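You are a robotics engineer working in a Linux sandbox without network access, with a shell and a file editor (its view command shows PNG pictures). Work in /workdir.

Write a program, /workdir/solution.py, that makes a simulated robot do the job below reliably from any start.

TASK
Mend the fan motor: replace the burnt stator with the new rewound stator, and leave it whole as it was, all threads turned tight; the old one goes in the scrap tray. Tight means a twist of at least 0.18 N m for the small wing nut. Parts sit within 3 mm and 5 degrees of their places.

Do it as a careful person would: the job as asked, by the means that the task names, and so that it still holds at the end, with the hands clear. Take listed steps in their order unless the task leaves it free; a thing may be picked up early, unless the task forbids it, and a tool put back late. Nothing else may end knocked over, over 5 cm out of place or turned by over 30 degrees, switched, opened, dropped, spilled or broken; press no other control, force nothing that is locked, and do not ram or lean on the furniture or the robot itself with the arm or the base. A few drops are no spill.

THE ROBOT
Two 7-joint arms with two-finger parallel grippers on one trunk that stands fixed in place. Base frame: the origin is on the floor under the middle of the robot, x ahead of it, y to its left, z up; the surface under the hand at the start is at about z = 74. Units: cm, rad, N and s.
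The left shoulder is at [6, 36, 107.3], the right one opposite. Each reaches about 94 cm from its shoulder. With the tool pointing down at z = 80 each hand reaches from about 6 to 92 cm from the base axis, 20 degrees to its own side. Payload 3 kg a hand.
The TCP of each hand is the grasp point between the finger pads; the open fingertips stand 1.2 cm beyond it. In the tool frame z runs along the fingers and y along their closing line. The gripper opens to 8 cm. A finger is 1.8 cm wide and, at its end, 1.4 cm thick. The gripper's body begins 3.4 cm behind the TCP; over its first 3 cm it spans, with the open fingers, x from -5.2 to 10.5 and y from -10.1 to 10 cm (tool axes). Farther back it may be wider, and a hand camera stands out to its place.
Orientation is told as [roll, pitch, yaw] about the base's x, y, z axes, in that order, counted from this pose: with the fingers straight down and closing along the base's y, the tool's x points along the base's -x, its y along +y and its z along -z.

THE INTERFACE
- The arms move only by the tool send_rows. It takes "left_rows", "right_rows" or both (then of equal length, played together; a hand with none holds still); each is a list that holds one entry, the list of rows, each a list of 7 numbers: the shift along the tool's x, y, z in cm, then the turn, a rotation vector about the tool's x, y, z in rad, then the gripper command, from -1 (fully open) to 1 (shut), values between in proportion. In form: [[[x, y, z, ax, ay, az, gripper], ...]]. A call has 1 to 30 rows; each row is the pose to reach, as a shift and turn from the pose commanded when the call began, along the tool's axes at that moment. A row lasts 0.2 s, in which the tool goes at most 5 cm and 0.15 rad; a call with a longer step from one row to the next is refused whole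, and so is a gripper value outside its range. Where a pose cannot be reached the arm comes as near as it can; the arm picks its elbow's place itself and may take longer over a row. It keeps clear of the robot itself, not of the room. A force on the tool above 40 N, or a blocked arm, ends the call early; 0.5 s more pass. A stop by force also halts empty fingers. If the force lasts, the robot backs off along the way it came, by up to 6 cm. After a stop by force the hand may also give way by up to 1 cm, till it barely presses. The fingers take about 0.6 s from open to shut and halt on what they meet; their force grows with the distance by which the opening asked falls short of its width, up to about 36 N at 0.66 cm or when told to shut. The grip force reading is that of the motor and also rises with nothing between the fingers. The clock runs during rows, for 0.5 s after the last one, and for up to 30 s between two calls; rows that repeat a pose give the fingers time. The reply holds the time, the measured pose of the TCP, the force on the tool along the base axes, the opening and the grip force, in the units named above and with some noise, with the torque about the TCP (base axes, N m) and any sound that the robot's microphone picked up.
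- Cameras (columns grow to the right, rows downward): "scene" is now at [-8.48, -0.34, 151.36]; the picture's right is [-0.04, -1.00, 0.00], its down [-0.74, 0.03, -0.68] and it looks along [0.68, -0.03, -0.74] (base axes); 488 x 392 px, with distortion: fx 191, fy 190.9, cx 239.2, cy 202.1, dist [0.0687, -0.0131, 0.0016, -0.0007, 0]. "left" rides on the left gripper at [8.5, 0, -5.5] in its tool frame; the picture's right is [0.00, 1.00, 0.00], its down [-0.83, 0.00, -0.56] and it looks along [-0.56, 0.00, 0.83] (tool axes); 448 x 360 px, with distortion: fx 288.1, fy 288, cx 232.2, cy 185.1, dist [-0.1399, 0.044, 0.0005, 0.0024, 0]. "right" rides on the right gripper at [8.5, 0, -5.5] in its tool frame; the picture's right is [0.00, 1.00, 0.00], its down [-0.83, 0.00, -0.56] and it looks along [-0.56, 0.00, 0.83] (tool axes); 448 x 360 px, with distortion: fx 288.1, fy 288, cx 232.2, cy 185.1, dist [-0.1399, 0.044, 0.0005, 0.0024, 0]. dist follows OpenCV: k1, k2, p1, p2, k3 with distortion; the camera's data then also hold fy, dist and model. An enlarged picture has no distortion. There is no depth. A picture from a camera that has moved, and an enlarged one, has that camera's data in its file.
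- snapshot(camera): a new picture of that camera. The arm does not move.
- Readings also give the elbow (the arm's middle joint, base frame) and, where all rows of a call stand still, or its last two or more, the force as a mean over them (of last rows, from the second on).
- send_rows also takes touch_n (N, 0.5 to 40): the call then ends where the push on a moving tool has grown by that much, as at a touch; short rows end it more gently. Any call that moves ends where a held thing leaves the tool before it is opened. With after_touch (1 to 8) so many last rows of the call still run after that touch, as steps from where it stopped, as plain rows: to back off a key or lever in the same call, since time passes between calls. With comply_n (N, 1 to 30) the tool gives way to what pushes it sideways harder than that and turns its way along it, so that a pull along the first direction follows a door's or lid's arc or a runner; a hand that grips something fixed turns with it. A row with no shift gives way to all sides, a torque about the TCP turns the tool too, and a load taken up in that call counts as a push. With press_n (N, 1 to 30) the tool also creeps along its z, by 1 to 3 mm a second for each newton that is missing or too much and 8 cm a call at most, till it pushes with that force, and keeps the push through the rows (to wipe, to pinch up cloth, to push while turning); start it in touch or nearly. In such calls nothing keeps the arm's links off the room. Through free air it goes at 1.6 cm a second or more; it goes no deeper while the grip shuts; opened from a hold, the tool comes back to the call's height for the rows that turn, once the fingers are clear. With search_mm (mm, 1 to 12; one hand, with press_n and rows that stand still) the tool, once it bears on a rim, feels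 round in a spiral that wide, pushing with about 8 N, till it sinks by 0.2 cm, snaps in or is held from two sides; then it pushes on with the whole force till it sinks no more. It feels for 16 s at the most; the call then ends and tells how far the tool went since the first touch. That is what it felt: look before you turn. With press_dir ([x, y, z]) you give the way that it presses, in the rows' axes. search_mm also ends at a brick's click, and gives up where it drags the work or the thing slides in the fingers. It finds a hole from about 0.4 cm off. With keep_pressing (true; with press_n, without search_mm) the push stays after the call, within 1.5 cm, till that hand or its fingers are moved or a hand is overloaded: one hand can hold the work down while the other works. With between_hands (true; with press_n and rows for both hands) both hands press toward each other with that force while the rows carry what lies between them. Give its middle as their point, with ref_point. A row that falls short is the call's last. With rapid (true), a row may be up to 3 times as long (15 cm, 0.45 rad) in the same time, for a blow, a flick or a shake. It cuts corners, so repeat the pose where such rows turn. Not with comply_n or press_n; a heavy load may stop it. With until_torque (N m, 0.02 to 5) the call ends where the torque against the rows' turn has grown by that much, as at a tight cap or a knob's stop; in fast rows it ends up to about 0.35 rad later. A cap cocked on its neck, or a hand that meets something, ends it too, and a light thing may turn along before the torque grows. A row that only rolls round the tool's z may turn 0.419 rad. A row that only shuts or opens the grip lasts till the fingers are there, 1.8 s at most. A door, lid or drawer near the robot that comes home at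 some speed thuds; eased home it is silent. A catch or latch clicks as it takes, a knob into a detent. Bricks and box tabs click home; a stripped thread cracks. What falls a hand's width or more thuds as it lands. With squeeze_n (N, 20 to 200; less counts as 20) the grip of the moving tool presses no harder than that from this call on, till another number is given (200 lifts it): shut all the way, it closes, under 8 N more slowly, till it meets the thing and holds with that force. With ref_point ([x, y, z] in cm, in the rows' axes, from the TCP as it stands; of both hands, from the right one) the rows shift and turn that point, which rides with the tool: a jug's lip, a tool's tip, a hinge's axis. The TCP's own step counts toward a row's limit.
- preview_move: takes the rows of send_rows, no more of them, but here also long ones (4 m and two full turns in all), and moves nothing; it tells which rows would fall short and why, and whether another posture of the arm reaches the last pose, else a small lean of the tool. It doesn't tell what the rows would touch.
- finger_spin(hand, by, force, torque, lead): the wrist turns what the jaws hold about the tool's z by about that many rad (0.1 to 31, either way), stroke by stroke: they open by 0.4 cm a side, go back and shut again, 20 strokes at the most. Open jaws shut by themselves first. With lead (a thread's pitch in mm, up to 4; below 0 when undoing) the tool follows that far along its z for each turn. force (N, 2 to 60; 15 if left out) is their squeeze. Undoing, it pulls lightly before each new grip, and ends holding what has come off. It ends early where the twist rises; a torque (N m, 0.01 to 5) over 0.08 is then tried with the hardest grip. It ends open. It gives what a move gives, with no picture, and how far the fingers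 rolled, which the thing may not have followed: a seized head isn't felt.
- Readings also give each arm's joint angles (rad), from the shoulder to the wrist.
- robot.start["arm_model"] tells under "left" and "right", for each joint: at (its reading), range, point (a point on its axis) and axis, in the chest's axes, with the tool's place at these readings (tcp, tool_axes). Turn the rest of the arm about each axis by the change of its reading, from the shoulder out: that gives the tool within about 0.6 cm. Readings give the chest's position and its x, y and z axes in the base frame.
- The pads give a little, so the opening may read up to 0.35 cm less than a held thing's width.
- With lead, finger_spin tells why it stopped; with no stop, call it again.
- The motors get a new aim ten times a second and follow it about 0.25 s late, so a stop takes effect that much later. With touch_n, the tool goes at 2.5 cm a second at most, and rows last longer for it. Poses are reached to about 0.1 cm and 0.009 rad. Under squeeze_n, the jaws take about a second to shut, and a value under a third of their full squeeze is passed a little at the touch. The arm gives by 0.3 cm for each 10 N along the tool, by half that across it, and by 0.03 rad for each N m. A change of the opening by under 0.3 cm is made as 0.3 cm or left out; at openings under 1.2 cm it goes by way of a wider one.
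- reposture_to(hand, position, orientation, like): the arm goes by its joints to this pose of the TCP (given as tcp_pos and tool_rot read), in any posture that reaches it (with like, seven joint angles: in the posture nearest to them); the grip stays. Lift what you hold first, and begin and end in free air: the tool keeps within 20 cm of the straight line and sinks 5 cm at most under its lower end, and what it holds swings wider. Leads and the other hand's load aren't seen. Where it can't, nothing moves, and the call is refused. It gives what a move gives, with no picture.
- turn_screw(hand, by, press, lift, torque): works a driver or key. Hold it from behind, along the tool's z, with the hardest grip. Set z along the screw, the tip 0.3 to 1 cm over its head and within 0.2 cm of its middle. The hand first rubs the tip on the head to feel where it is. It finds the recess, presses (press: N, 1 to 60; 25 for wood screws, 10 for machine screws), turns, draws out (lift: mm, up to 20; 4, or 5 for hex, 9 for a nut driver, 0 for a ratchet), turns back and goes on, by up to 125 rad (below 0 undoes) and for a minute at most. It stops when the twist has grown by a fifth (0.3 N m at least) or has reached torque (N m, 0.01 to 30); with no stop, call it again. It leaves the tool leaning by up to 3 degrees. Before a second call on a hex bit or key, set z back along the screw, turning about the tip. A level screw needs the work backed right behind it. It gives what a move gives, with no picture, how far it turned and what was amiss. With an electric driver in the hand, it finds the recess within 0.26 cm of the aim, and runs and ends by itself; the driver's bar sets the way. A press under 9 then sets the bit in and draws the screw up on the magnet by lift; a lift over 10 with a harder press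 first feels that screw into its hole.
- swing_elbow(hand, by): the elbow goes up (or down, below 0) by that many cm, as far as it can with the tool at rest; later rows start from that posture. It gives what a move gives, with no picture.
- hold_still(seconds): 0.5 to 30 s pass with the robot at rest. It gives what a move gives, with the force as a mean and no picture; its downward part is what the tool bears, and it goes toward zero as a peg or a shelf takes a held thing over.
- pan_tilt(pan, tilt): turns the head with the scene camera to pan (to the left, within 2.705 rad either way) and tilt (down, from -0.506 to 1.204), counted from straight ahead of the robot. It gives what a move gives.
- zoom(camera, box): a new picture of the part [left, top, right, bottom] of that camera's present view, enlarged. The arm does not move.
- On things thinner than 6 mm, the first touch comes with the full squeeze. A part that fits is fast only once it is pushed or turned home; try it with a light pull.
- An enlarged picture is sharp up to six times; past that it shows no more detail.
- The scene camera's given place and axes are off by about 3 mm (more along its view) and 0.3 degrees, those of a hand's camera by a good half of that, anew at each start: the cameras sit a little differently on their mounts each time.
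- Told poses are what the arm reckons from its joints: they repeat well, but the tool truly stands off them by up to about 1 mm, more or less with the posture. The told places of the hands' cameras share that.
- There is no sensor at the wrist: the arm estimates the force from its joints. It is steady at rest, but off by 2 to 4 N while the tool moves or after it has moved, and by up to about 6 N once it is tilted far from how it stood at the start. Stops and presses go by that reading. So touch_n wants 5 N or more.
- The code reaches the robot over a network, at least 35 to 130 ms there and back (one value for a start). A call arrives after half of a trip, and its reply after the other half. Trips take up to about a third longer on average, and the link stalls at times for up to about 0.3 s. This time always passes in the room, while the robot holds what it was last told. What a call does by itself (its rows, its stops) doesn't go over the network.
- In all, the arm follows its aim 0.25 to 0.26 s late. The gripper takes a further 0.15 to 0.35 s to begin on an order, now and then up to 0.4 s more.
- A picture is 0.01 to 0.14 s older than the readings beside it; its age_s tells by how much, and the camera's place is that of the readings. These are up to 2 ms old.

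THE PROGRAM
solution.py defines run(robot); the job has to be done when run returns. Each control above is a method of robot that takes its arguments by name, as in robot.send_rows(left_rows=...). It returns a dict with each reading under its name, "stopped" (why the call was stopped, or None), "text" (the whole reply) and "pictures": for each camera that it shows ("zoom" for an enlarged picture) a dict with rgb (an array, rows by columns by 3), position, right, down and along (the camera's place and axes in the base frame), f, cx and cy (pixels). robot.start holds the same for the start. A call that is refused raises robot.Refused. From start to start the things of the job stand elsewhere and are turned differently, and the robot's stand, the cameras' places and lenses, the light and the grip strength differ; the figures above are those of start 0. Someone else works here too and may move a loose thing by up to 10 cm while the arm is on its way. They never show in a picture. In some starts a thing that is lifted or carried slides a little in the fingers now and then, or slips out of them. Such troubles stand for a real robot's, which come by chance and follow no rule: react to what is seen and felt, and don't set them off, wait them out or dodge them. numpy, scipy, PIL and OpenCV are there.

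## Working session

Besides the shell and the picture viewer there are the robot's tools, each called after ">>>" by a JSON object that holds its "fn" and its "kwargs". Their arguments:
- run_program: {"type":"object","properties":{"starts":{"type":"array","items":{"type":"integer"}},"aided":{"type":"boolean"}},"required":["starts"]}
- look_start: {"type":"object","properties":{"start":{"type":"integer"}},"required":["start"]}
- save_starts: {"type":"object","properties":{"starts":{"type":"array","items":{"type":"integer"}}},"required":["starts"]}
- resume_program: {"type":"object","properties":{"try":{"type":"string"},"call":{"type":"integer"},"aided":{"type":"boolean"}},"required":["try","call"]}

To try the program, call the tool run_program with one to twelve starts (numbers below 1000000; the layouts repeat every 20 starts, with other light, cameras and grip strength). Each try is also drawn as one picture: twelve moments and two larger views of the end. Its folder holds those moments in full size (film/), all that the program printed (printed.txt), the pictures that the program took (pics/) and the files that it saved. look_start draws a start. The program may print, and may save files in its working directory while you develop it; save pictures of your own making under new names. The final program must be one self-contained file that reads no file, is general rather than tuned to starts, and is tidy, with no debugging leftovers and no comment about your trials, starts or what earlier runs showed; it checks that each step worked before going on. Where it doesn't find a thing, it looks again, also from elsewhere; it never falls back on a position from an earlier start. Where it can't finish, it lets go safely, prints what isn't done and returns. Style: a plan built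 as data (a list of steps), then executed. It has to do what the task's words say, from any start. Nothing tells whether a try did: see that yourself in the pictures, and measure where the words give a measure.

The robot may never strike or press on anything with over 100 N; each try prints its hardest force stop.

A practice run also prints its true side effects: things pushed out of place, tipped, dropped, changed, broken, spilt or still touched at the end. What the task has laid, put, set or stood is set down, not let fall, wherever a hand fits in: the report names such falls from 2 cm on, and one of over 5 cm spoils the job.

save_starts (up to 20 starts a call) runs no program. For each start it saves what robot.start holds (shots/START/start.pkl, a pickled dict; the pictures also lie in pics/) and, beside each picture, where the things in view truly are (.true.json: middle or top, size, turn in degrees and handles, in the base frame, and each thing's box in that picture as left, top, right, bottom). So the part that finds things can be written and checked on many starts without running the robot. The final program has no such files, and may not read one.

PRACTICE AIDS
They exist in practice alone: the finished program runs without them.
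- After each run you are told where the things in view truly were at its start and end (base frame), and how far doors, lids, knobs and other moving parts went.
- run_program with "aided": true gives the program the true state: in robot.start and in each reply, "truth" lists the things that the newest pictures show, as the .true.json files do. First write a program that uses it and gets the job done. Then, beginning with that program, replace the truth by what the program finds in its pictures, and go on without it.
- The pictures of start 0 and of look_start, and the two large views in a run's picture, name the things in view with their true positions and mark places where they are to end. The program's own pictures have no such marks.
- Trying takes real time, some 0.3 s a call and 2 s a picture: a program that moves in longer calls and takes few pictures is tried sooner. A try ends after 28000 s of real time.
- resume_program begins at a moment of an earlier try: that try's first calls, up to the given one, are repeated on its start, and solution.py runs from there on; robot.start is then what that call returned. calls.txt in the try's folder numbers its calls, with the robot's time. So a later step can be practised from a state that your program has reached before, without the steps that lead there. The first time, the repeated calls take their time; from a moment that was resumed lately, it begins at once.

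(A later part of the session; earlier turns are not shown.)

```bash
cd /workdir && cat src/c_vision.py
```

```text
# ---------------------------------------------------------------- outlines

def circle(radius, height, side=0, at=(0, 0), count=48):
    """Samples of an edge: point, direction, and the brighter side (1 the left or inner, -1 the other, 0 either)."""
    turns = np.arange(count) * 2 * np.pi / count
    return np.array([(*(vec(*at, height) + radius * toward(a)), *toward(a + np.pi / 2), side) for a in turns])


def lines(corners, spacing, side=0):
    samples = []
    for a, b in zip(np.array(corners, float), np.array(corners[1:], float)):
        count = max(round(norm(b - a) / spacing), 1)
        samples += [(*(a + (b - a) * (k + 0.5) / count), *((b - a) / norm(b - a)), side) for k in range(count)]
    return np.array(samples)


def turned(edges, angle):
    turn = spin(up(angle)).T
    return np.hstack([edges[:, :3] @ turn, edges[:, 3:6] @ turn, edges[:, 6:]])


class Outline:
    """What a thing shows: fixed edges, the flanks of rods, and solids that hide what lies behind them.

    Rods and solids are upright cylinders (x, y, radius, bottom, top). Detail is in pixels per cm.
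    The outline repeats after a turn by the period; a fit counts from the least score on.
    """

    def __init__(self, detail, least, edges, solids=(), rods=(), period=0.0):
        self.detail, self.least, self.edges, self.rods, self.period = detail, least, np.vstack(edges), rods, period
        self.solids = np.array([*solids, *rods], float).reshape(-1, 5)
        self.middle = self.edges[:, :3].mean(0)
        self.extent = norm(self.edges[:, :3] - self.middle).max()
        rims = [circle(radius, z, at=(x, y), count=16) for x, y, radius, *ends in self.solids for z in ends]
        self.points = np.vstack([np.zeros((1, 7)), self.edges, *rims])[:, :3]
        x, y, radius, bottom, top = self.solids.T
        self.bulk = np.average([x, y, (bottom + top) / 2], 1, radius ** 2 * (top - bottom)) if len(x) else self.middle

    def seen_from(self, eye):
        edges = [self.edges]
        for x, y, radius, bottom, top in self.rods:
            sight = level(eye - vec(x, y, 0))
            for way in (-1, 1) if norm(sight) > 1.5 * radius else ():
                foot = vec(x, y, 0) + radius * toward(np.arctan2(sight[1], sight[0]) + way * np.arccos(radius / norm(sight)))
                edges.append(lines([foot + up(bottom), foot + up(top)], (top - bottom) / 14))
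        return np.vstack(edges)


def hidden(points, eye, solids):
    """Which of the points lie behind one of the solids."""
    ray, start = (eye - points)[:, None], points[:, None, :2] - solids[:, :2]
    rise = np.where(abs(ray[..., 2]) < 1e-6, 1e-6, ray[..., 2])
    ends = np.clip([(solids[:, k] + skin - points[:, 2:]) / rise for k, skin in ((3, 0.03), (4, -0.03))], 0, 1)
    low, high = ends.min(0), ends.max(0)
    nearest = np.clip(-(start * ray[..., :2]).sum(-1) / ((ray[..., :2] ** 2).sum(-1) + 1e-9), low, high)
    return ((high > low) & (norm(start + nearest[..., None] * ray[..., :2]) < solids[:, 2] - 0.025)).any(1)


def finger_solids(width):
    parts = [(-0.3, 0.72, 0.72, -1, 1.1), (0.3, 0.72, 0.72, -1, 1.1), (0, 1.3, 1.1, -2.2, -0.6), (0, 2.0, 1.3, -5, -2)]
    return np.array([(x, way * (y + width / 2), *rest) for x, y, *rest in parts for way in (-1, 1)])


WING = [(0.7, 0.19), (1.01, 0.29), (1.66, 0.94), (1.675, 1.46), (1.525, 1.71), (1.05, 1.725), (0.54, 0.86)]
LUG = [(7.05, 1.16), (8.4, 0.9), (8.9, 0.39)]
PAD = [(0.9, 4.91, 0.7), (0.9, 4.91, -0.55), (0.9, 4.79, -0.55), (0.9, 3.88, -1.49)]
STUDS = [(*(STUD_RADIUS * toward(angle))[:2], 0.29, 5.4, STUD_TOP - 0.15) for angle in STUD_ANGLES]
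RIM = [(7.99 * x - 0.9 * dx, 8.46 * y - 0.9 * dy, 2.6) for x, y, dx, dy in
       ((1, -1, 0, -1), (1, 1, 0, 1), (1, 1, 1, 0), (-1, 1, -1, 0), (-1, 1, 0, 1), (-1, -1, 0, -1), (-1, -1, -1, 0), (1, -1, 1, 0))]
EAR = np.vstack([lines([(x, y, 3.2) for x, y in LUG + [(x, -y) for x, y in LUG[::-1]]], 0.25), circle(0.375, 3.2, 0, (STUD_RADIUS, 0), 12)])

OUTLINES = {
    'housing': Outline(7, 0.45, [circle(8.98, 5.2, count=64), circle(5.36, 5.8, -1, count=64), *[circle(0.19, 9.74, 0, stud[:2], 8) for stud in STUDS]],
                       [(0, 0, 8.9, 1, 5.15)], STUDS, 120 * DEG),
    'stator': Outline(8, 0.42, [circle(0.481, 11.68, -1, count=32), circle(0.747, 11.55, count=32),
                          *[circle(0.35, 2.85, -1, 1.927 * toward(a * DEG)[:2], 14) for a in range(30, 360, 60)]],
                      [(0, 0, 5.1, 1.5, 2.8), (0, 0, 0.9, 2.8, 4.2)], [(0, 0, 0.746, 4.3, 11.53)], 60 * DEG),
    'bearing': Outline(18, 0.42, [circle(1.507, 0.79, -1), circle(1.066, 0.83, 1), circle(0.818, 0.67, count=24), circle(1.752, 0.92)], [(0, 0, 1.7, 0, 0.65)]),
    'ring': Outline(18, 0.5, [circle(1.494, 0.68, count=64), circle(0.777, 0.7)], [(0, 0, 1.48, 0, 0.65)]),
    'cover': Outline(8, 0.42, [circle(4.605, 3.04, 1, count=64), circle(5.19, 3.035, -1, count=64), circle(7.1, 2.53), circle(0.835, 4.93, -1, count=24),
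                         *[turned(EAR, angle) for angle in STUD_ANGLES]],
                     [(0, 0, 7.0, 0, 2.4), (0, 0, 2.25, 2.4, 4.85), *[(*stud[:2], 0.85, 2.7, 3.1) for stud in STUDS]], period=120 * DEG),
    'capacitor': Outline(14, 0.5, [circle(1.237, 1.21, count=32), circle(0.756, 1.4, count=24), circle(1.232, 0.07, count=32),
                              circle(1.355, 1.48, 1, (CAN, 0)), circle(1.31, 5.14, 0, (CAN, 0))],
                         [(CAN, 0, 1.35, 0, 1.45)], [(0, 0, 1.227, 0.1, 1.2), (CAN, 0, 1.352, 1.6, 5.1)], 360 * DEG),
    'nut': Outline(22, 0.38, [circle(0.648, 0.755, count=32), circle(0.341, 0.755, count=20), circle(0.685, 0.015, count=24),
                        *[lines([(way * x, y, z) for x, z in WING], 0.12) for way in (-1, 1) for y in (-0.143, 0.143)]],
                   [(0, 0, 0.66, 0.05, 0.72), *[(way * x, 0, 0.14, np.interp(x, (0.7, 1, 1.6), (0.25, 0.35, 1.0)), min(1.7 * x - 0.2, 1.67))
                                                for way in (-1, 1) for x in np.arange(0.7, 1.6, 0.11)]], period=180 * DEG),
    'stud': Outline(30, 0.38, [circle(0.199, 1.29, count=24), circle(0.397, 0, -1, count=24)], rods=[(0, 0, 0.299, 0.05, 1.15)]),
    'tray': Outline(4, 0.65, [lines(RIM + RIM[:1], 0.5)], period=180 * DEG),
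    'leaflet': Outline(2, 0.6, [lines([(0, -21, 0), (0, 21, 0), (13.5, 21, 26.5), (13.5, -21, 26.5), (0, -21, 0)], 0.8, -1)], period=360 * DEG),
    'fingers': Outline(20, 0.6, [lines([(x, way * y, z) for x, y, z in PAD], 0.06, way) for way in (-1, 1)]),
}


# ---------------------------------------------------------------- pictures

def camera_pose(picture):
    return Pose(picture['position'], np.array([picture['right'], picture['down'], picture['along']]).T)


class View:
    """A picture without distortion, with its camera and with the solids that may stand in the way."""

    def __init__(self, picture, screens=()):
        self.pose = camera_pose(picture)
        self.f, self.centre = picture['f'], vec(picture['cx'], picture['cy'])
        self.rgb = cv2.GaussianBlur(picture['rgb'].astype(np.float32), (0, 0), 0.8)
        self.size, self.screens = vec(*self.rgb.shape[1::-1]), screens

    def project(self, points):
        local = self.pose.inv() @ points
        return self.centre + self.f * local[..., :2] / np.maximum(local[..., 2:], 0.1)

    def ground(self, pixels, height):
        """The points at that height which these pixels show."""
        rays = np.insert((pixels - self.centre) / self.f, 2, 1.0, axis=-1) @ self.pose.R.T
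        return self.pose.p + rays * (height - self.pose.p[2]) / np.minimum(rays[..., 2:], -0.01)

    def scale(self, point):
        return self.f / (self.pose.inv() @ point)[2]

    def edges(self, outline, pose):
        """The outline's visible samples: their points, pixels, normals in the picture, and brighter sides."""
        edges = outline.seen_from(pose.inv() @ self.pose.p)
        points = pose @ edges[:, :3]
        pixels = self.project(points)
        along = self.project(points + 0.01 * edges[:, 3:6] @ pose.R.T) - pixels
        seen = (pixels > 3).all(1) & (pixels < self.size - 4).all(1)
        for place, solids in [(pose, outline.solids), *self.screens]:
            seen[seen] = ~hidden(place.inv() @ points[seen], place.inv() @ self.pose.p, solids)
        normals = along[:, ::-1] * (1, -1) / (norm(along)[:, None] + 1e-9)
        return points[seen], pixels[seen], normals[seen], edges[seen, 6]

    def share_seen(self, outline, pose):
        """How much of the side that the thing turns to the camera is in the picture and not behind something."""
        eye = pose.inv() @ self.pose.p
        return len(self.edges(outline, pose)[0]) / (~hidden(outline.seen_from(eye)[:, :3], eye, outline.solids)).sum()

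    def edge_offsets(self, pixels, normals, sides, reach):
        """How far along each normal the likeliest edge lies, and how clear it is."""
        steps = np.arange(-2 * np.ceil(reach) - 2, 2 * np.ceil(reach) + 3) / 2
        profile = 0
        for aside in (-1.5, 0, 1.5):
            track = (pixels + aside * normals[:, ::-1] * (-1, 1))[:, None] + steps[:, None] * normals[:, None]
            profile = profile + cv2.remap(self.rgb, track.astype(np.float32), None, cv2.INTER_LINEAR, borderMode=cv2.BORDER_REPLICATE)
        slope = (profile[:, 2:] - profile[:, :-2]) / (profile.mean((1, 2), keepdims=True) + 45)
        slope = np.sqrt((slope ** 2).mean(2)) * (slope.mean(2) * sides[:, None] >= 0)
        before, middle, after, steps = slope[:, :-2], slope[:, 1:-1], slope[:, 2:], steps[2:-2]
        clear = (middle >= np.maximum(before, after)) * middle / (middle + 0.03)
        peak = np.arange(len(pixels)), np.argmax(clear * np.exp(-0.5 * (steps / reach) ** 2), 1)
        rest = (after - before)[peak] / np.maximum((2 * middle - before - after)[peak], 1e-6)
        return steps[peak[1]] + np.clip(rest, -1, 1) / 4, clear[peak]


class Matcher:
    """Rates poses of an outline by how well its edges run along those of a scaled-down view."""

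    def __init__(self, view, outline, point, reach, coarse=1.0):
        self.view, self.outline = view, outline
        self.zoom = min(outline.detail / coarse / view.scale(point), 1.0)
        self.step = 2.5 / (self.zoom * view.scale(point) * outline.extent)
        self.reach = int(reach * view.scale(point) * self.zoom) + 2
        small = np.log(cv2.resize(view.rgb, None, fx=self.zoom, fy=self.zoom, interpolation=cv2.INTER_AREA) + 12)
        dx, dy = (cv2.Sobel(small, -1, *order) / 8 for order in ((1, 0), (0, 1)))
        power = (dx ** 2 + dy ** 2).mean(2) + 0.02 ** 2
        field = [dx.mean(2) / np.sqrt(power), dy.mean(2) / np.sqrt(power), (dx ** 2 - dy ** 2).mean(2) / power, 2 * (dx * dy).mean(2) / power]
        self.field = np.pad(np.stack(field, -1), [(self.reach + 1,) * 2] * 2 + [(0, 0)])

    def slide(self, pose, reach=None):
        """The best score within reach (in pixels) of the pose, and the pose shifted level to where it is found."""
        reach = self.reach if reach is None else min(reach, self.reach)
        points, pixels, normals, sides = self.view.edges(self.outline, pose)
        if len(points) < 20:
            return 0.0, pose
        (x, y), half = normals.T, 1 - abs(sides) / 2
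        weights = np.stack([sides * x / 2, sides * y / 2, half * (x * x - y * y), half * 2 * x * y], 1).astype(np.float32)
        u, v = np.round((pixels + 0.5) * self.zoom - 0.5).astype(int).T + self.reach + 1 - reach
        windows = np.lib.stride_tricks.sliding_window_view(self.field, (2 * reach + 1,) * 2, (0, 1))
        scores = np.tensordot(weights, windows[v, u], 2) / (len(points) + 15)
        shift = vec(*np.unravel_index(scores.argmax(), scores.shape)[::-1]) - reach
        middle = points.mean(0)
        return float(scores.max()), pose.moved(self.view.ground(self.view.project(middle) + shift / self.zoom, middle[2]) - middle)


COARSE = 1.6


def nudged(pose, change, pivot):
    turn = spin(change[3:])
    return Pose(pivot + change[:3] + turn @ (pose.p - pivot), turn @ pose.R)


def steps_over(limit, step):
    return np.arange(-(limit // step), limit // step + 1) * step


def variants(matcher, pose, height=0.0, tilt=0.0, yaw=0.0):
    """Poses that show in the same part of the view, and differ from this one by up to that much."""
    outline, eye, step = matcher.outline, matcher.view.pose.p, matcher.step
    pivot, slender = pose @ outline.middle, max(np.ptp(outline.edges[:, 2]) / outline.extent, 1)
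    tilts = steps_over(tilt, 2 * step / slender)
    return [nudged(pose, vec(*(eye - pivot) * share, *(vec(x, y, 0) + turn * pose.R[:, 2])), pivot)
            for share in steps_over(height / abs(eye - pivot)[2], 0.8 * step)
            for turn in steps_over(min(yaw, outline.period / 2), step) for x in tilts for y in tilts]


def leaders(fits, outline, count):
    """The best of the scored poses, without those that lie close to a better one."""
    poses = []
    for _, pose in sorted(fits, key=first, reverse=True):
        if len(poses) < count and all(norm(pose @ outline.points - other @ outline.points).mean() > 4 / outline.detail for other in poses):
            poses.append(pose)
    return poses


def rough_fit(matcher, pose, spread, step):
    """Betters a pose that was found with coarser steps, in tilt, in yaw and in height."""
    for limits in ((0, spread.tilt, 0), (0, 0, min(spread.yaw, step + spread.tilt / 2)), (spread.height / 2, 0, 0)):
        _, pose = max((matcher.slide(variant, 6) for variant in variants(matcher, pose, *limits)), key=first)
    return pose


def fine_fit(view, outline, pose, guess, spread):
    """Draws the outline onto the nearest edges of the view, held to the guess as far as the spread says."""
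    doubt = vec(spread.aside, spread.aside, spread.height, spread.tilt, spread.tilt, max(spread.yaw, 0.01)) / 2
    for share in (2.5, 1.8, 1.2, 0.8, 0.6, 0.6):
        pivot = pose @ outline.middle
        points, pixels, normals, sides = view.edges(outline, pose)
        if len(points) < 20:
            break
        reach = max(share * view.scale(pivot) / outline.detail, 1.5)
        offsets, clear = view.edge_offsets(pixels, normals, sides, reach)
        pull = np.insert(normals, 2, -(normals * (pixels - view.centre)).sum(1) / view.f, axis=1) @ view.pose.R.T
        pull *= view.f / (view.pose.inv() @ points)[:, 2:]
        slopes = np.hstack([pull, np.cross(points - pivot, pull)])
        weight = clear * 25 / len(points) / max(0.012 * view.scale(pivot), 0.4) ** 2
        away, change = vec(*(pivot - guess @ outline.middle), *rotvec(pose.R @ guess.R.T)), np.zeros(6)
        for _ in range(5):
            trust = weight / (1 + ((offsets - slopes @ change) * 3 / reach) ** 2)
            change = np.linalg.solve(slopes.T * trust @ slopes + np.diag(doubt ** -2), slopes.T * trust @ offsets - away / doubt ** 2)
        pose = nudged(pose, change, pivot)
    return pose


def locate(view, outline, guess, spread):
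    """The pose near the guess that fits the view best, and its score between 0 and 1."""
    coarse, fine = (Matcher(view, outline, guess @ outline.middle, spread.aside, k) for k in (COARSE, 1))
    fits = [coarse.slide(pose) for pose in variants(coarse, guess, spread.height, 0, spread.yaw)]
    poses = [rough_fit(fine, pose, spread, coarse.step) for pose in leaders(fits, outline, 4)]
    return max((fine.slide(fine_fit(view, outline, pose, guess, spread), 0) for pose in [guess, *poses]), key=first)


def scan(view, outline, point, reach, tilts):
    """The best fit of a thing that rests on the point's level, at one of the tilts and in any yaw."""
    matcher, starts, fits = Matcher(view, outline, point, reach, COARSE), [], []
    for tilt in tilts:
        turns = [spin(up(yaw)) @ spin((tilt * DEG, 0, 0)) for yaw in np.arange(0, 2 * np.pi if tilt else outline.period + 1e-3, matcher.step)]
        height = point[2] - (outline.points @ turns[0][2]).min() + turns[0][2] @ outline.bulk
        middle = view.ground(view.project(point), height)
        starts += leaders([matcher.slide(Pose(middle - turn @ outline.bulk, turn)) for turn in turns], outline, 3)
    near = Spread(0.1 * outline.extent, min(0.1 * outline.extent, 0.5), 14 if outline.extent < 9 else 1, 6)
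    for start in starts:
        score, pose = locate(view, outline, start, near)
        fits.append((score * min(view.share_seen(outline, pose) / 0.8, 1), pose))
    return max(fits, key=first)


def levelled(kind, pose):
    """Takes out a tilt that is too small to be told from such a thing's outline."""
    if kind in ('stator', 'cover') or pose.tilt > 6 * DEG:
        return pose
    middle = OUTLINES[kind].middle
    return upright(pose @ middle, pose.yaw) @ Pose(-middle)


GRID = 0.4
AREA = np.stack(np.meshgrid(np.arange(10, 110, GRID), np.arange(-75, 75, GRID), [0], indexing='ij'), -1)[:, :, 0]


def bare_mat(view, cells):
    """Which cells of a level grid are in the picture, and which of them show the mat's green."""
    pixels = view.project(cells)
    shown = ((pixels > 1) & (pixels < view.size - 2)).all(-1)
    blur = norm(cells[0, 1] - cells[0, 0]) / 3 * view.scale(view.ground(view.size / 2, cells[0, 0, 2]))
    colours = np.log(cv2.remap(cv2.GaussianBlur(view.rgb, (0, 0), blur), pixels.astype(np.float32), None, cv2.INTER_LINEAR) + 12)
    green = colours[..., 1] - colours[..., 0]
    return shown, shown & (green > 0.55 * np.percentile(green[shown | ~shown.any()], 85))


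def stands_out(view, outline, pose, table):
    """From 0 to 1, how well the mat shows all round the thing and not through it. Bare metal mirrors some of it."""
    steps = np.linspace(-2, 2, 60) * outline.extent
    cells = view.ground(view.project(pose @ outline.bulk), table) + np.stack(np.meshgrid(steps, steps, [0]), -1)[:, :, 0]
    shown, mat = bare_mat(view, cells)
    points, eye, mat = pose.inv() @ cells[shown], pose.inv() @ view.pose.p, mat[shown]
    within, near, far = (hidden(points, eye, outline.solids + vec(0, 0, 1, -1, 1) * by) for by in (0, 0.25, 0.8))
    return min(2.5 * (within & ~mat).sum() / (within.sum() + 1), (far & ~near & mat).sum() / ((far & ~near).sum() + 1))


def depth_within(mask):
    return cv2.distanceTransform(np.pad(mask, 1).astype(np.uint8), cv2.DIST_L2, 5)[1:-1, 1:-1] * GRID


def bench_of(mat):
    """For each cell, how far it lies within the outline of the mat."""
    wide = cv2.morphologyEx(mat.astype(np.uint8), cv2.MORPH_OPEN, np.ones((15, 15)))
    contours = cv2.findContours(wide, cv2.RETR_EXTERNAL, cv2.CHAIN_APPROX_SIMPLE)[0]
    if not contours:
        raise Trouble('the bench is not seen')
    return depth_within(cv2.fillConvexPoly(0 * wide, cv2.convexHull(max(contours, key=cv2.contourArea)), 1))


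def blobs(mask, thickness, spacing):
    """Points that cover the parts of the mask which are that thick, the thickest first."""
    depth, points = depth_within(mask), []
    while depth.max() >= thickness / 2:
        points.append(AREA[np.unravel_index(depth.argmax(), depth.shape)])
        depth[norm(AREA - points[-1]) < spacing + depth.max() / 2] = 0
    return points


class Camera:
    def __init__(self, link, name, arm=None):
        self.link, self.name, self.arm = link, name, arm
        self.lens = link.robot.start['pictures'][name]
        pose = camera_pose(self.lens)
        self.mount = self.carrier.inv() @ pose
        self.offset = pose.R.T @ (pose.p - self.carrier.p)

    @property
    def carrier(self):
        return self.arm.pose if self.arm else Pose()

    def look(self, points, others=()):
        """An enlarged picture that just holds the points."""
        lens = self.lens
        size, focal = vec(*lens['rgb'].shape[1::-1]), vec(lens['f'], lens.get('fy', lens['f']))
        local = (self.carrier @ self.mount).inv() @ points
        rays = np.clip(local[:, :2] / np.maximum(local[:, 2:], 0.5), -0.65 * size / focal, 0.65 * size / focal)
        bent = cv2.projectPoints(np.insert(rays, 2, 1, axis=1), np.zeros(3), np.zeros(3), np.eye(3), vec(*lens.get('dist', [0] * 5)))[0]
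        pixels = np.clip(bent[:, 0] * focal + (lens['cx'], lens['cy']), 0, size)
        half = size / 2 * np.clip((np.ptp(pixels, axis=0) / size).max(), 1 / 6, 1)
        middle = np.clip((pixels.min(0) + pixels.max(0)) / 2, half, size - half)
        box = [float(x) for x in (*(middle - half), *(middle + half))]
        screens = [(thing.pose, OUTLINES[thing.kind].solids) for thing in others if thing.kind in OUTLINES]
        if self.arm:
            screens.append((self.arm.pose, finger_solids(self.arm.width)))
        view = View(self.link.call('zoom', camera=self.name, box=box)['pictures']['zoom'], screens)
        view.pose.p = self.carrier.p + view.pose.R @ self.offset
        return view

    def frame(self, outline, pose, spread, others):
        corners = box_points((-1, -1, -1), (1, 1, 1), 9) * (vec(spread.aside, spread.aside, spread.height) * 0.7 + 0.2)
        return self.look(np.vstack([pose @ outline.edges[::3, :3] + corner for corner in corners]), others)

    def calibrate(self):
        """Learns where the camera truly sits, from the look of its own open fingers."""
        outline, spread = OUTLINES['fingers'], Spread(0.7, 0.7, 0.01, 0)
        view = self.frame(outline, self.arm.pose, spread, ())
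        view.screens = ()
        score, pose = locate(view, outline, self.arm.pose, spread)
        if score < outline.least:
            raise Trouble(f'the {self.name} camera does not see its fingers')
        self.offset = view.pose.R.T @ (view.pose.p - pose.p)

    def fit(self, kind, guess, spread, others):
        """The score and the pose of such a thing near the guess."""
        outline = OUTLINES[kind]
        view = self.frame(outline, guess, spread, others)
        if kind == 'stator':
            spread = Spread(spread.aside, spread.height, spread.tilt / DEG, 30)
        score, pose = locate(view, outline, guess, spread)
        if kind == 'stator':
            pose = pose @ upright(up(0), -(guess.inv() @ pose).yaw)
        return score, levelled(kind, pose)

    def measure(self, kind, guess, spread, others):
        """The pose of such a thing near the guess, or None."""
        score, pose = self.fit(kind, guess, spread, others)
        return pose if score > OUTLINES[kind].least else None

    def spot(self, kind, point, reach, tilts, others):
        """The score and the pose of such a thing that rests near the point."""
        outline = OUTLINES[kind]
        span = outline.extent + reach
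        view = self.look(point + box_points((-span, -span, 0), (span, span, outline.points[:, 2].max()), 99), others)
        score, pose = scan(view, outline, point, reach, tilts)
        if outline.extent < 4.5:
            score -= np.interp(stands_out(view, outline, pose, point[2]), (0.55, 0.8), (0.15, 0))
        return score, levelled(kind, pose)
```

```bash
cd /workdir && sed -n 1,460p src/d_job.py
```

```text
# ---------------------------------------------------------------- the bench

MARGINS = (2.0, 1.2, 0.6, 0.25)
STATIONS = ((0, 0), None, (-8, 20), (-8, -20), (14, 8), (-14, 0))


class Bench:
    """Knows where the things are, and moves the hands among them."""

    def __init__(self, robot):
        self.link = Link(robot)
        self.arms = [Arm(self.link, 'left'), Arm(self.link, 'right')]
        self.eyes = {arm: Camera(self.link, arm.side, arm) for arm in self.arms}
        self.head = Camera(self.link, 'scene')
        self.table = 74.0
        self.room = None    # for each cell of AREA, its distance from the bench's edge
        self.things = {}
        self.places = {}    # where the parts belong, in the housing's frame

    # ---- where things are

    @property
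    def housing(self):
        return self.things['housing']

    def add(self, name, kind, pose, mounted=False):
        self.things[name] = Thing(name, kind, pose, mounted)
        return self.things[name]

    def others(self, thing):
        for arm in self.arms:
            if arm.load:
                arm.load.pose = arm.pose @ arm.hold.inv()
        return [other for other in self.things.values() if other is not thing]

    def terrain(self, margin, without=(), floor=-1.0, berth=0.0):
        """The things that no hand holds, with the margin round each and a further berth round the loose parts."""
        left_out = [*without, *(arm.load for arm in self.arms)]
        return Terrain({thing: margin + berth * (thing.name in self.places and not thing.mounted)
                        for thing in self.things.values() if thing not in left_out}, self.table + floor)

    def place_of(self, thing):
        return self.housing.pose @ self.places[thing.name]

    def measure(self, arm, thing, spread=None):
        """Measures the thing with that hand's camera. Tells whether it is seen."""
        others = self.others(thing)
        pose = self.eyes[arm].measure(thing.kind, thing.pose, spread or thing.spread, others)
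        if pose:
            thing.pose, thing.spread = pose, RESTING
        return bool(pose)

    def see_load(self, arm):
        """Measures how the thing sits in the fingers. Tells whether it is seen."""
        seen = self.measure(arm, arm.load, HELD) or self.measure(arm, arm.load, SLIPPED)
        arm.take(arm.load)
        return seen

    def check_load(self, arm):
        if not self.see_load(arm):
            raise Trouble(f'the {arm.load.name} is not seen in the fingers')

    def move_motor(self, pose):
        shift = pose @ self.housing.pose.inv()
        for thing in self.things.values():
            if thing.mounted:
                thing.pose = shift @ thing.pose

    def see_motor(self, arm, spread=CREPT):
        """Measures the motor, which may creep in its cradle, by its cover or else by its housing."""
        part = self.things['cover'] if self.things['cover'].mounted else self.housing
        pose = self.eyes[arm].measure(part.kind, self.place_of(part), spread, self.others(part))
        if not pose:
            raise Trouble('the motor is not seen')
        self.move_motor(upright(level(pose.p) + up(self.table), pose.yaw))

    def inspect(self, thing, spread=None):
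        """Measures a thing from above, or looks for it."""
        for _ in range(3):
            if self.measure(self.look_over(thing.pose.p, 27), thing, spread):
                return
            self.find(thing)
        raise Trouble(f'the {thing.name} is not seen from above')

    # ---- searching

    def look_over(self, point, height):
        """Brings a free hand's camera over the point, or as near as it gets. Tells the arm."""
        for arm in sorted(self.arms, key=lambda arm: norm(arm.shoulder - point)):
            x, y = np.clip(point[0], 36, 70), np.clip(point[1] * arm.sign + 4, -12, 50) * arm.sign
            pose = hand_pose((x, y, self.table + height), arm.sign * 90 * DEG, 40 * DEG)
            if not arm.load and self.reaches(arm, [pose]):
                self.travel(arm, pose, 8)
                return arm
        raise Trouble('no hand can look there')

    def oddities(self, camera, known):
        """The camera's view of the bench, and the cells that show neither the mat nor a known thing."""
        view = camera.look(AREA[::20, ::20].reshape(-1, 3) + up(self.table))
        shown, mat = bare_mat(view, AREA + up(self.table))
        if self.room is None:
            self.room = bench_of(mat)
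        odd = shown & ~mat & (self.room > 1.5)
        screens = [(t.pose, [(x, y, radius, -2, top) for x, y, radius, top in t.shape.columns]) for t in known]
        for pose, solids in screens + view.screens:
            odd[odd] = ~hidden(pose.inv() @ (AREA[odd] + up(self.table)), pose.inv() @ view.pose.p, solids + vec(0, 0, 0.6, 0, 0.4))
        return view, odd

    def sightings(self, camera, thing, support):
        """Scored poses in which the camera sees such a thing: on the mat, in its place, on the motor or in the tray."""
        others, extent = self.others(thing), OUTLINES[thing.kind].extent
        reach = 0.6 * extent + 1.5
        view, odd = self.oddities(camera, [other for other in others if other.kind in OUTLINES])
        points = sorted(blobs(odd, 0.45 * extent, reach), key=lambda point: norm(point - level(thing.pose.p)))
        for point in points[:8]:
            point = view.ground(view.project(point + up(self.table)), self.table + support)
            yield camera.spot(thing.kind, point, reach, thing.shape.rests, others)
        if thing.name in self.places:
            way = (thing.shape.entry - thing.shape.seat) / 2
            yield camera.fit(thing.kind, self.place_of(thing).moved(up(way)), Spread(0.8, way + 0.5, 12, 180), others)
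            terrain = self.terrain(0, [thing], 0)
            for holder in (self.housing, self.things['tray']):
                for point in (holder.pose.p + 5.3 * toward(turn * DEG) for turn in range(30, 360, 60)):
                    if norm(level(point - thing.pose.p)) < 20:
                        yield camera.spot(thing.kind, point + up(terrain.overlap(point[None])), 4, thing.shape.rests, others)

    def search(self, camera, thing, support=0.0):
        """Looks for the thing with that camera. Tells whether it is found."""
        outline, twins = OUTLINES[thing.kind], [other for other in self.others(thing) if other.kind == thing.kind]
        best, pose = outline.least, None
        for score, option in self.sightings(camera, thing, support):
            if score > best and all(norm(level(option.p - twin.pose.p)) > 1.5 for twin in twins):
                best, pose = score, option
            if best > outline.least + 0.2:
                break
        if not pose:
            return False
        if pose.tilt < 30 * DEG and outline.period:
            pose = pose @ upright(up(0), wrap(pose.yaw, thing.pose.yaw, outline.period) - pose.yaw)
        thing.pose, thing.spread = pose, ROUGH
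        if thing.name in self.places:
            thing.mounted = norm(level(pose.p - self.place_of(thing).p)) < 0.6 and pose.tilt < 20 * DEG
        return True

    def find(self, thing, support=0.0):
        """Looks for a thing from over its last place, then from the head and from other places."""
        for station in STATIONS:
            if station is None:
                self.clear_hands()
            camera = self.eyes[self.look_over(thing.pose.p + (*station, 0), 30)] if station else self.head
            if self.search(camera, thing, support):
                return
        raise Trouble(f'the {thing.name} is not to be seen')

    # ---- moving about

    def other(self, arm):
        return self.arms[arm is self.arms[0]]

    def travel(self, arm, goal, opening=None):
        """Goes to the goal, no higher over the things than it has to."""
        if goal is not arm.home:
            self.rest(self.other(arm))
        points = hand_points(max(arm.width, opening or 0))
        if arm.load:
            points = np.vstack([points, arm.hold.inv() @ arm.load.underside()])
        terrain = self.terrain(1.2, berth=0 if arm.load else 6)
        route = arm.route(arm.pose, goal)
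        need = np.array([pose.p[2] + terrain.overlap(pose @ points) + 1.2 for pose in route])
        apart = abs(np.arange(len(route))[:, None] - np.arange(len(route)))
        heights = (need - 0.8 * np.maximum(apart - 4, 0)).max(1)
        route = [pose.moved(up(max(height - pose.p[2], 0))) for pose, height in zip(route, heights)]
        if route[0].p[2] > arm.pose.p[2] + 0.3:
            arm.go(route[0], 2.5)
        if opening is not None:
            arm.opening = opening
        arm.follow(route[2:-1:2] + route[-1:], 3.5)
        if route[-1].p[2] > goal.p[2] + 0.1 and goal is not arm.home:
            arm.go(goal, 1.5)

    def rest(self, arm):
        if norm(level(arm.pose.p - arm.home.p)) > 3 or arm.pose.p[2] < arm.home.p[2] - 3 or arm.pose.gap(arm.home)[1] > 0.2:
            self.travel(arm, arm.home)

    def clear_hands(self):
        for arm in self.arms:
            self.rest(arm)

    def reaches(self, arm, poses):
        self.rest(self.other(arm))
        return arm.reaches(poses)

    def effort(self, arm, pose):
        """How awkward the pose is for the arm."""
        leaning = pose.R[2, 2] > -0.87 and pose.R[2, 0] > 0
        yaw = arm.yaw_of(pose) * arm.sign / DEG
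        awkward = abs(yaw - 90) / 45 if leaning else abs(yaw + 30) / 135
        stretch = norm(level(pose.p - arm.shoulder))
        if awkward > 1.01 or stretch > 80 or pose.p[1] * arm.sign < -28:
            return np.inf
        return awkward ** 2 + stretch / 30

    def grips(self, thing, arms):
        """Ways to hold the thing: arms, with tool poses in the thing's own frame."""
        shape = thing.shape
        yaws = shape.grip_yaws or np.arange(0, 360, 10) * DEG - thing.pose.yaw
        return [(arm, hand_pose(shape.grip, yaw, shape.lean)) for arm in arms for yaw in yaws]

    def choose(self, thing, targets, ways):
        """An arm, a hold and one of the targets, with room for the hand at both ends."""
        hand, body = hand_points(thing.shape.opening), thing.underside() + up(0.6)
        terrains = [self.terrain(margin, [thing]) for margin in MARGINS]

        def crowding(points):
            return next((0.3 * k * k for k, terrain in enumerate(terrains) if terrain.overlap(points) < -0.2), np.inf)

        options, best = [], []
        targets = [(cost + (crowding(target @ body) if target.p[2] < self.table + 0.2 else 0), target) for cost, target in targets]
        for arm, hold in ways:
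            start = 0 if arm.load else self.effort(arm, thing.pose @ hold) + crowding(thing.pose @ hold @ hand)
            if start < np.inf:
                options += [(start + cost + self.effort(arm, target @ hold), arm, hold, target) for cost, target in targets]
        for cost, arm, hold, target in sorted(options, key=first):
            if cost >= (best[-1][0] if len(best) == 40 else np.inf):
                break
            best = sorted(best + [(cost + crowding(target @ hold @ hand), arm, hold, target)], key=first)[:40]
        for cost, arm, hold, target in best[:3] + best[3::4]:
            source, goal = thing.pose @ hold, target @ hold
            if cost < np.inf and self.reaches(arm, [source.moved(up(8)), source, source.moved(up(8)), goal.moved(up(8)), goal]):
                return arm, hold, target
        raise Trouble(f'no hand has room to move the {thing.name}')

    def spots(self, thing):
        """Places on the mat before the motor, with their costs."""
        radius = max(np.hypot(x, y) + r for x, y, r, _ in thing.shape.columns)
        spots = []
        for x in np.arange(-21, -12.5, 2):
            for y in np.arange(-40, 41, 2.5):
                point = self.housing.pose.p + (x, y, 0)
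                cell = np.clip(np.round((point - AREA[0, 0])[:2] / GRID).astype(int), 0, np.array(self.room.shape) - 1)
                if self.room[tuple(cell)] > radius + (0 if radius > 6 else 5):
                    cost = norm(level(point - thing.pose.p)) / 15
                    spots += [(cost + abs(turn) / 3, upright(point, thing.pose.yaw + turn)) for turn in np.arange(-90, 91, 30) * DEG]
        return spots

    # ---- taking and setting down

    def hover(self, thing):
        """How far over its hold a thing is looked at."""
        if thing.mounted and thing.shape.lean:
            return self.table + 18.5 - thing.pose.p[2] - thing.shape.grip[2]
        return {'nut': 4.5, 'cover': 9.0}.get(thing.kind, 6.5)

    def look_down_on(self, arm, thing, hold):
        """Hovers over the hold and measures the thing from there. Tells whether it lies as was thought."""
        before = thing.pose
        self.travel(arm, (thing.pose @ hold).moved(up(self.hover(thing))), thing.shape.opening)
        if not self.measure(arm, thing):
            self.find(thing)
            return False
        far, bent = before.gap(thing.pose)
        return far < 1.2 and bent < 10 * DEG

    def approach(self, thing, targets, arms=None):
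        """Brings a hand over the thing, ready to take it to one of the targets."""
        for _ in range(6):
            if thing.pose.tilt > 40 * DEG:
                self.set_upright(thing)
                continue
            arm, hold, target = self.choose(thing, targets(thing), self.grips(thing, arms or self.arms))
            if self.look_down_on(arm, thing, hold):
                return arm, hold, target
        raise Trouble(f'the {thing.name} does not lie ready to be taken')

    def grasp(self, arm, thing, hold):
        def pose():
            held = thing.pose @ hold
            return hand_pose(held.p, held.yaw, thing.shape.lean) if thing.pose.tilt < 6 * DEG else held

        touched = arm.go(pose().moved(up(2.2)), 0.5, touch_n=12)
        if not (touched or thing.mounted or self.measure(arm, thing)):
            raise Trouble(f'the {thing.name} is no longer under the hand')
        if touched or arm.follow([pose().moved(up(2.2)), pose().moved(up(0.25))], 0.5, touch_n=12):
            raise Trouble(f'the fingers met something at the {thing.name}')
        self.shut_on(arm, thing, pose())

    def shut_on(self, arm, thing, pose):
        arm.settle(pose, 0.07)
        arm.set_fingers(0)
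        if not self.grips_now(arm, thing):
            raise Trouble(f'the fingers missed the {thing.name}')
        arm.take(thing)

    def grips_now(self, arm, thing):
        return abs(arm.width - thing.shape.grip_width) < 0.3

    def lift(self, arm):
        """Draws the load straight up, off whatever it sits on."""
        thing, start = arm.load, arm.pose
        clear = self.table + thing.shape.entry + 0.8 - (start @ arm.hold.inv()).p[2] if thing.mounted else 3.0
        if arm.go(start.moved(up(0.8)), 0.3, touch_n=12 if thing.kind == 'nut' else 35):
            self.let_go(arm)
            raise Trouble(f'the {thing.name} does not come free')
        arm.go(start.moved(up(max(clear, 1.5))), 1.2)
        thing.mounted = False

    def pick_up(self, arm, thing, hold):
        self.grasp(arm, thing, hold)
        self.lift(arm)
        self.check_load(arm)

    def release(self, arm):
        """Lets the load go and rises. Tells whether it is seen where it was left."""
        thing = arm.load
        thing.pose, arm.load = arm.pose @ arm.hold.inv(), None
        arm.set_fingers(thing.shape.opening)
        arm.shift(up(self.hover(thing)))
        return self.measure(arm, thing)

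    def touch_down(self, arm, goal):
        """Lowers the hand to the goal, or till it is sure to bear on something."""
        for newtons in (6, 9, 12):
            arm.go(goal.moved(up(-0.6)), 0.2, touch_n=newtons)
            if arm.pose.p[2] < goal.p[2] + 0.35:
                return

    def set_down(self, arm, target):
        thing = arm.load
        self.travel(arm, (target @ arm.hold).moved(up(1.5)))
        self.see_load(arm)
        goal = target @ arm.hold
        goal = goal.moved(up(max(self.table + tip_depth(goal) - goal.p[2], 0)))
        arm.go(goal.moved(up(0.8)), 0.7)
        self.touch_down(arm, goal)
        if not self.release(arm):
            self.find(thing)

    def lay_aside(self, arm):
        _, _, target = self.choose(arm.load, self.spots(arm.load), [(arm, arm.hold)])
        self.set_down(arm, target)

    # ---- a thing that has fallen over

    def first_with_room(self, thing, options):
        """Of options (cost, arm, tool pose), the best for which the hand has room and reach."""
        hand, terrain = hand_points(thing.shape.opening), self.terrain(0.5, [thing], 0.15)
        free = (option for option in sorted(options, key=first) if terrain.overlap(option[2] @ hand) < 0)
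        for _, (_, arm, pose) in zip(range(25), free):
            if self.reaches(arm, [pose.moved(up(8)), pose]):
                return arm, pose
        raise Trouble(f'no hand has room to turn the {thing.name} upright')

    def fallen_grips(self, thing):
        """Holds that lean toward the thing's top end, with the fingertips just over what it lies on."""
        x, y, axis = thing.pose.R.T
        across = x if thing.kind == 'nut' else y if axis[2] < -0.9 else np.cross(up(1), axis)
        waist, floor = thing.pose @ vec(*thing.shape.waist), (thing.pose @ OUTLINES[thing.kind].points)[:, 2].min()
        for yaw in np.arctan2(across[1], across[0]) + vec(-90, 90) * DEG:
            way = np.sign(axis @ toward(yaw))
            for lean in range(0, 55, 5):
                pose = hand_pose(waist, yaw, way * lean * DEG)
                corner = pose.R @ vec(-way * 0.9, 0, 1.2) if lean else up(-1.2)
                pose = pose.moved(corner * min((waist[2] - floor + corner[2] - 0.05) / -corner[2], 0))
                for arm in self.arms:
                    yield norm(level(waist - arm.shoulder)) / 8 + 30 * way * toward(yaw)[0] * lean / 90 - lean - 12 * (way < 0), arm, pose

    def set_upright(self, thing):
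        """Takes a fallen thing from its top end, and sets it down as nearly upright as the hand can lean back."""
        arm, pose = self.first_with_room(thing, self.fallen_grips(thing))
        hold = thing.pose.inv() @ pose
        if not self.look_down_on(arm, thing, hold):
            return
        _, _, pose = min(self.fallen_grips(thing), key=lambda option: option[2].gap(thing.pose @ hold)[1])
        arm.go(pose.moved(up(1.5)), 0.5, touch_n=12)
        arm.settle(pose.moved(up(1.0)), 0.07)
        if pose.p[2] - tip_depth(pose) < self.table + 0.3:
            self.touch_down(arm, pose)
            arm.ease()
        else:
            arm.go(pose, 0.3, touch_n=8)
        self.shut_on(arm, thing, arm.pose)
        self.lift(arm)
        self.see_load(arm)
        options, clear = [], self.terrain(2.5)
        for point in {tuple(spot.p) for _, spot in self.spots(thing) if clear.overlap(upright(spot.p) @ thing.underside()) < 0}:
            for lean in range(-40, 66, 5):
                pose = hand_pose(point, np.copysign(90 * DEG, lean) * arm.sign, lean * DEG)
                turned = pose @ arm.hold.inv()
                depth = max(pose.p[2] - (turned @ OUTLINES[thing.kind].points)[:, 2].min(), tip_depth(pose))
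                options.append((max(turned.tilt / DEG, 8) + norm(level(point - thing.pose.p)) / 4, arm, pose.moved(up(depth))))
        _, goal = self.first_with_room(thing, options)
        self.travel(arm, goal.moved(up(1.2)))
        self.touch_down(arm, goal)
        arm.load = None
        arm.set_fingers(thing.shape.opening)
        thing.pose = arm.pose @ arm.hold.inv()
        arm.shift(up(5))
        self.find(thing)

    # ---- after a mishap

    def let_go(self, arm):
        """Opens the fingers a little and draws the hand up."""
        if arm.load:
            arm.load.pose, arm.load = arm.pose @ arm.hold.inv(), None
        arm.ease()
        arm.set_fingers(min(arm.width + 1.5, 8))
        arm.shift(up(3), slack=4)

    def free_hands(self):
        """Sets down what is held, and tells what was lost."""
        lost = []
        for arm in self.arms:
            thing = arm.load
            if thing and arm.width < 0.12:
                lost.append(thing)
            elif thing and not (thing.kind == 'bearing' and thing.mounted and thing.pose.p[2] < self.table + thing.shape.entry - 0.3):
                self.lift(arm)
                self.lay_aside(arm)
            if arm.pose.gap(arm.home)[0] > 3:
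                self.let_go(arm)
        return lost

    def recover(self):
        for thing in self.free_hands():
            self.find(thing)


# ---------------------------------------------------------------- the job

NUTS = ('first nut', 'second nut', 'third nut')
SWING = 95 * DEG


class Job(Bench):
    def __init__(self, robot):
        super().__init__(robot)
        self.turns = dict.fromkeys(NUTS, 0.0)    # how far each nut is off its seat

    # ---- looking round

    def prepare(self):
        for arm in self.arms:
            self.eyes[arm].calibrate()
            arm.shift(up(max(arm.home.p[2] - arm.pose.p[2], 0)))
        self.clear_hands()

    def discover(self, name, kind, support):
        """Finds a thing that has not been seen yet, resting that high over the bench."""
        thing = Thing(name, kind, upright((55, 0, self.table)))
        self.things.pop(name, None)
        self.clear_hands()
        if not self.search(self.head, thing, support):
            self.find(thing, support)
        return self.add(name, kind, upright(level(thing.pose.p) + up(self.table + support), thing.pose.yaw))

    def survey_motor(self):
        self.things, self.places = {'leaflet': self.things['leaflet']}, {}
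        cover = self.discover('cover', 'cover', SHAPES['cover'].seat)
        arm = self.look_over(cover.pose.p, 23)
```

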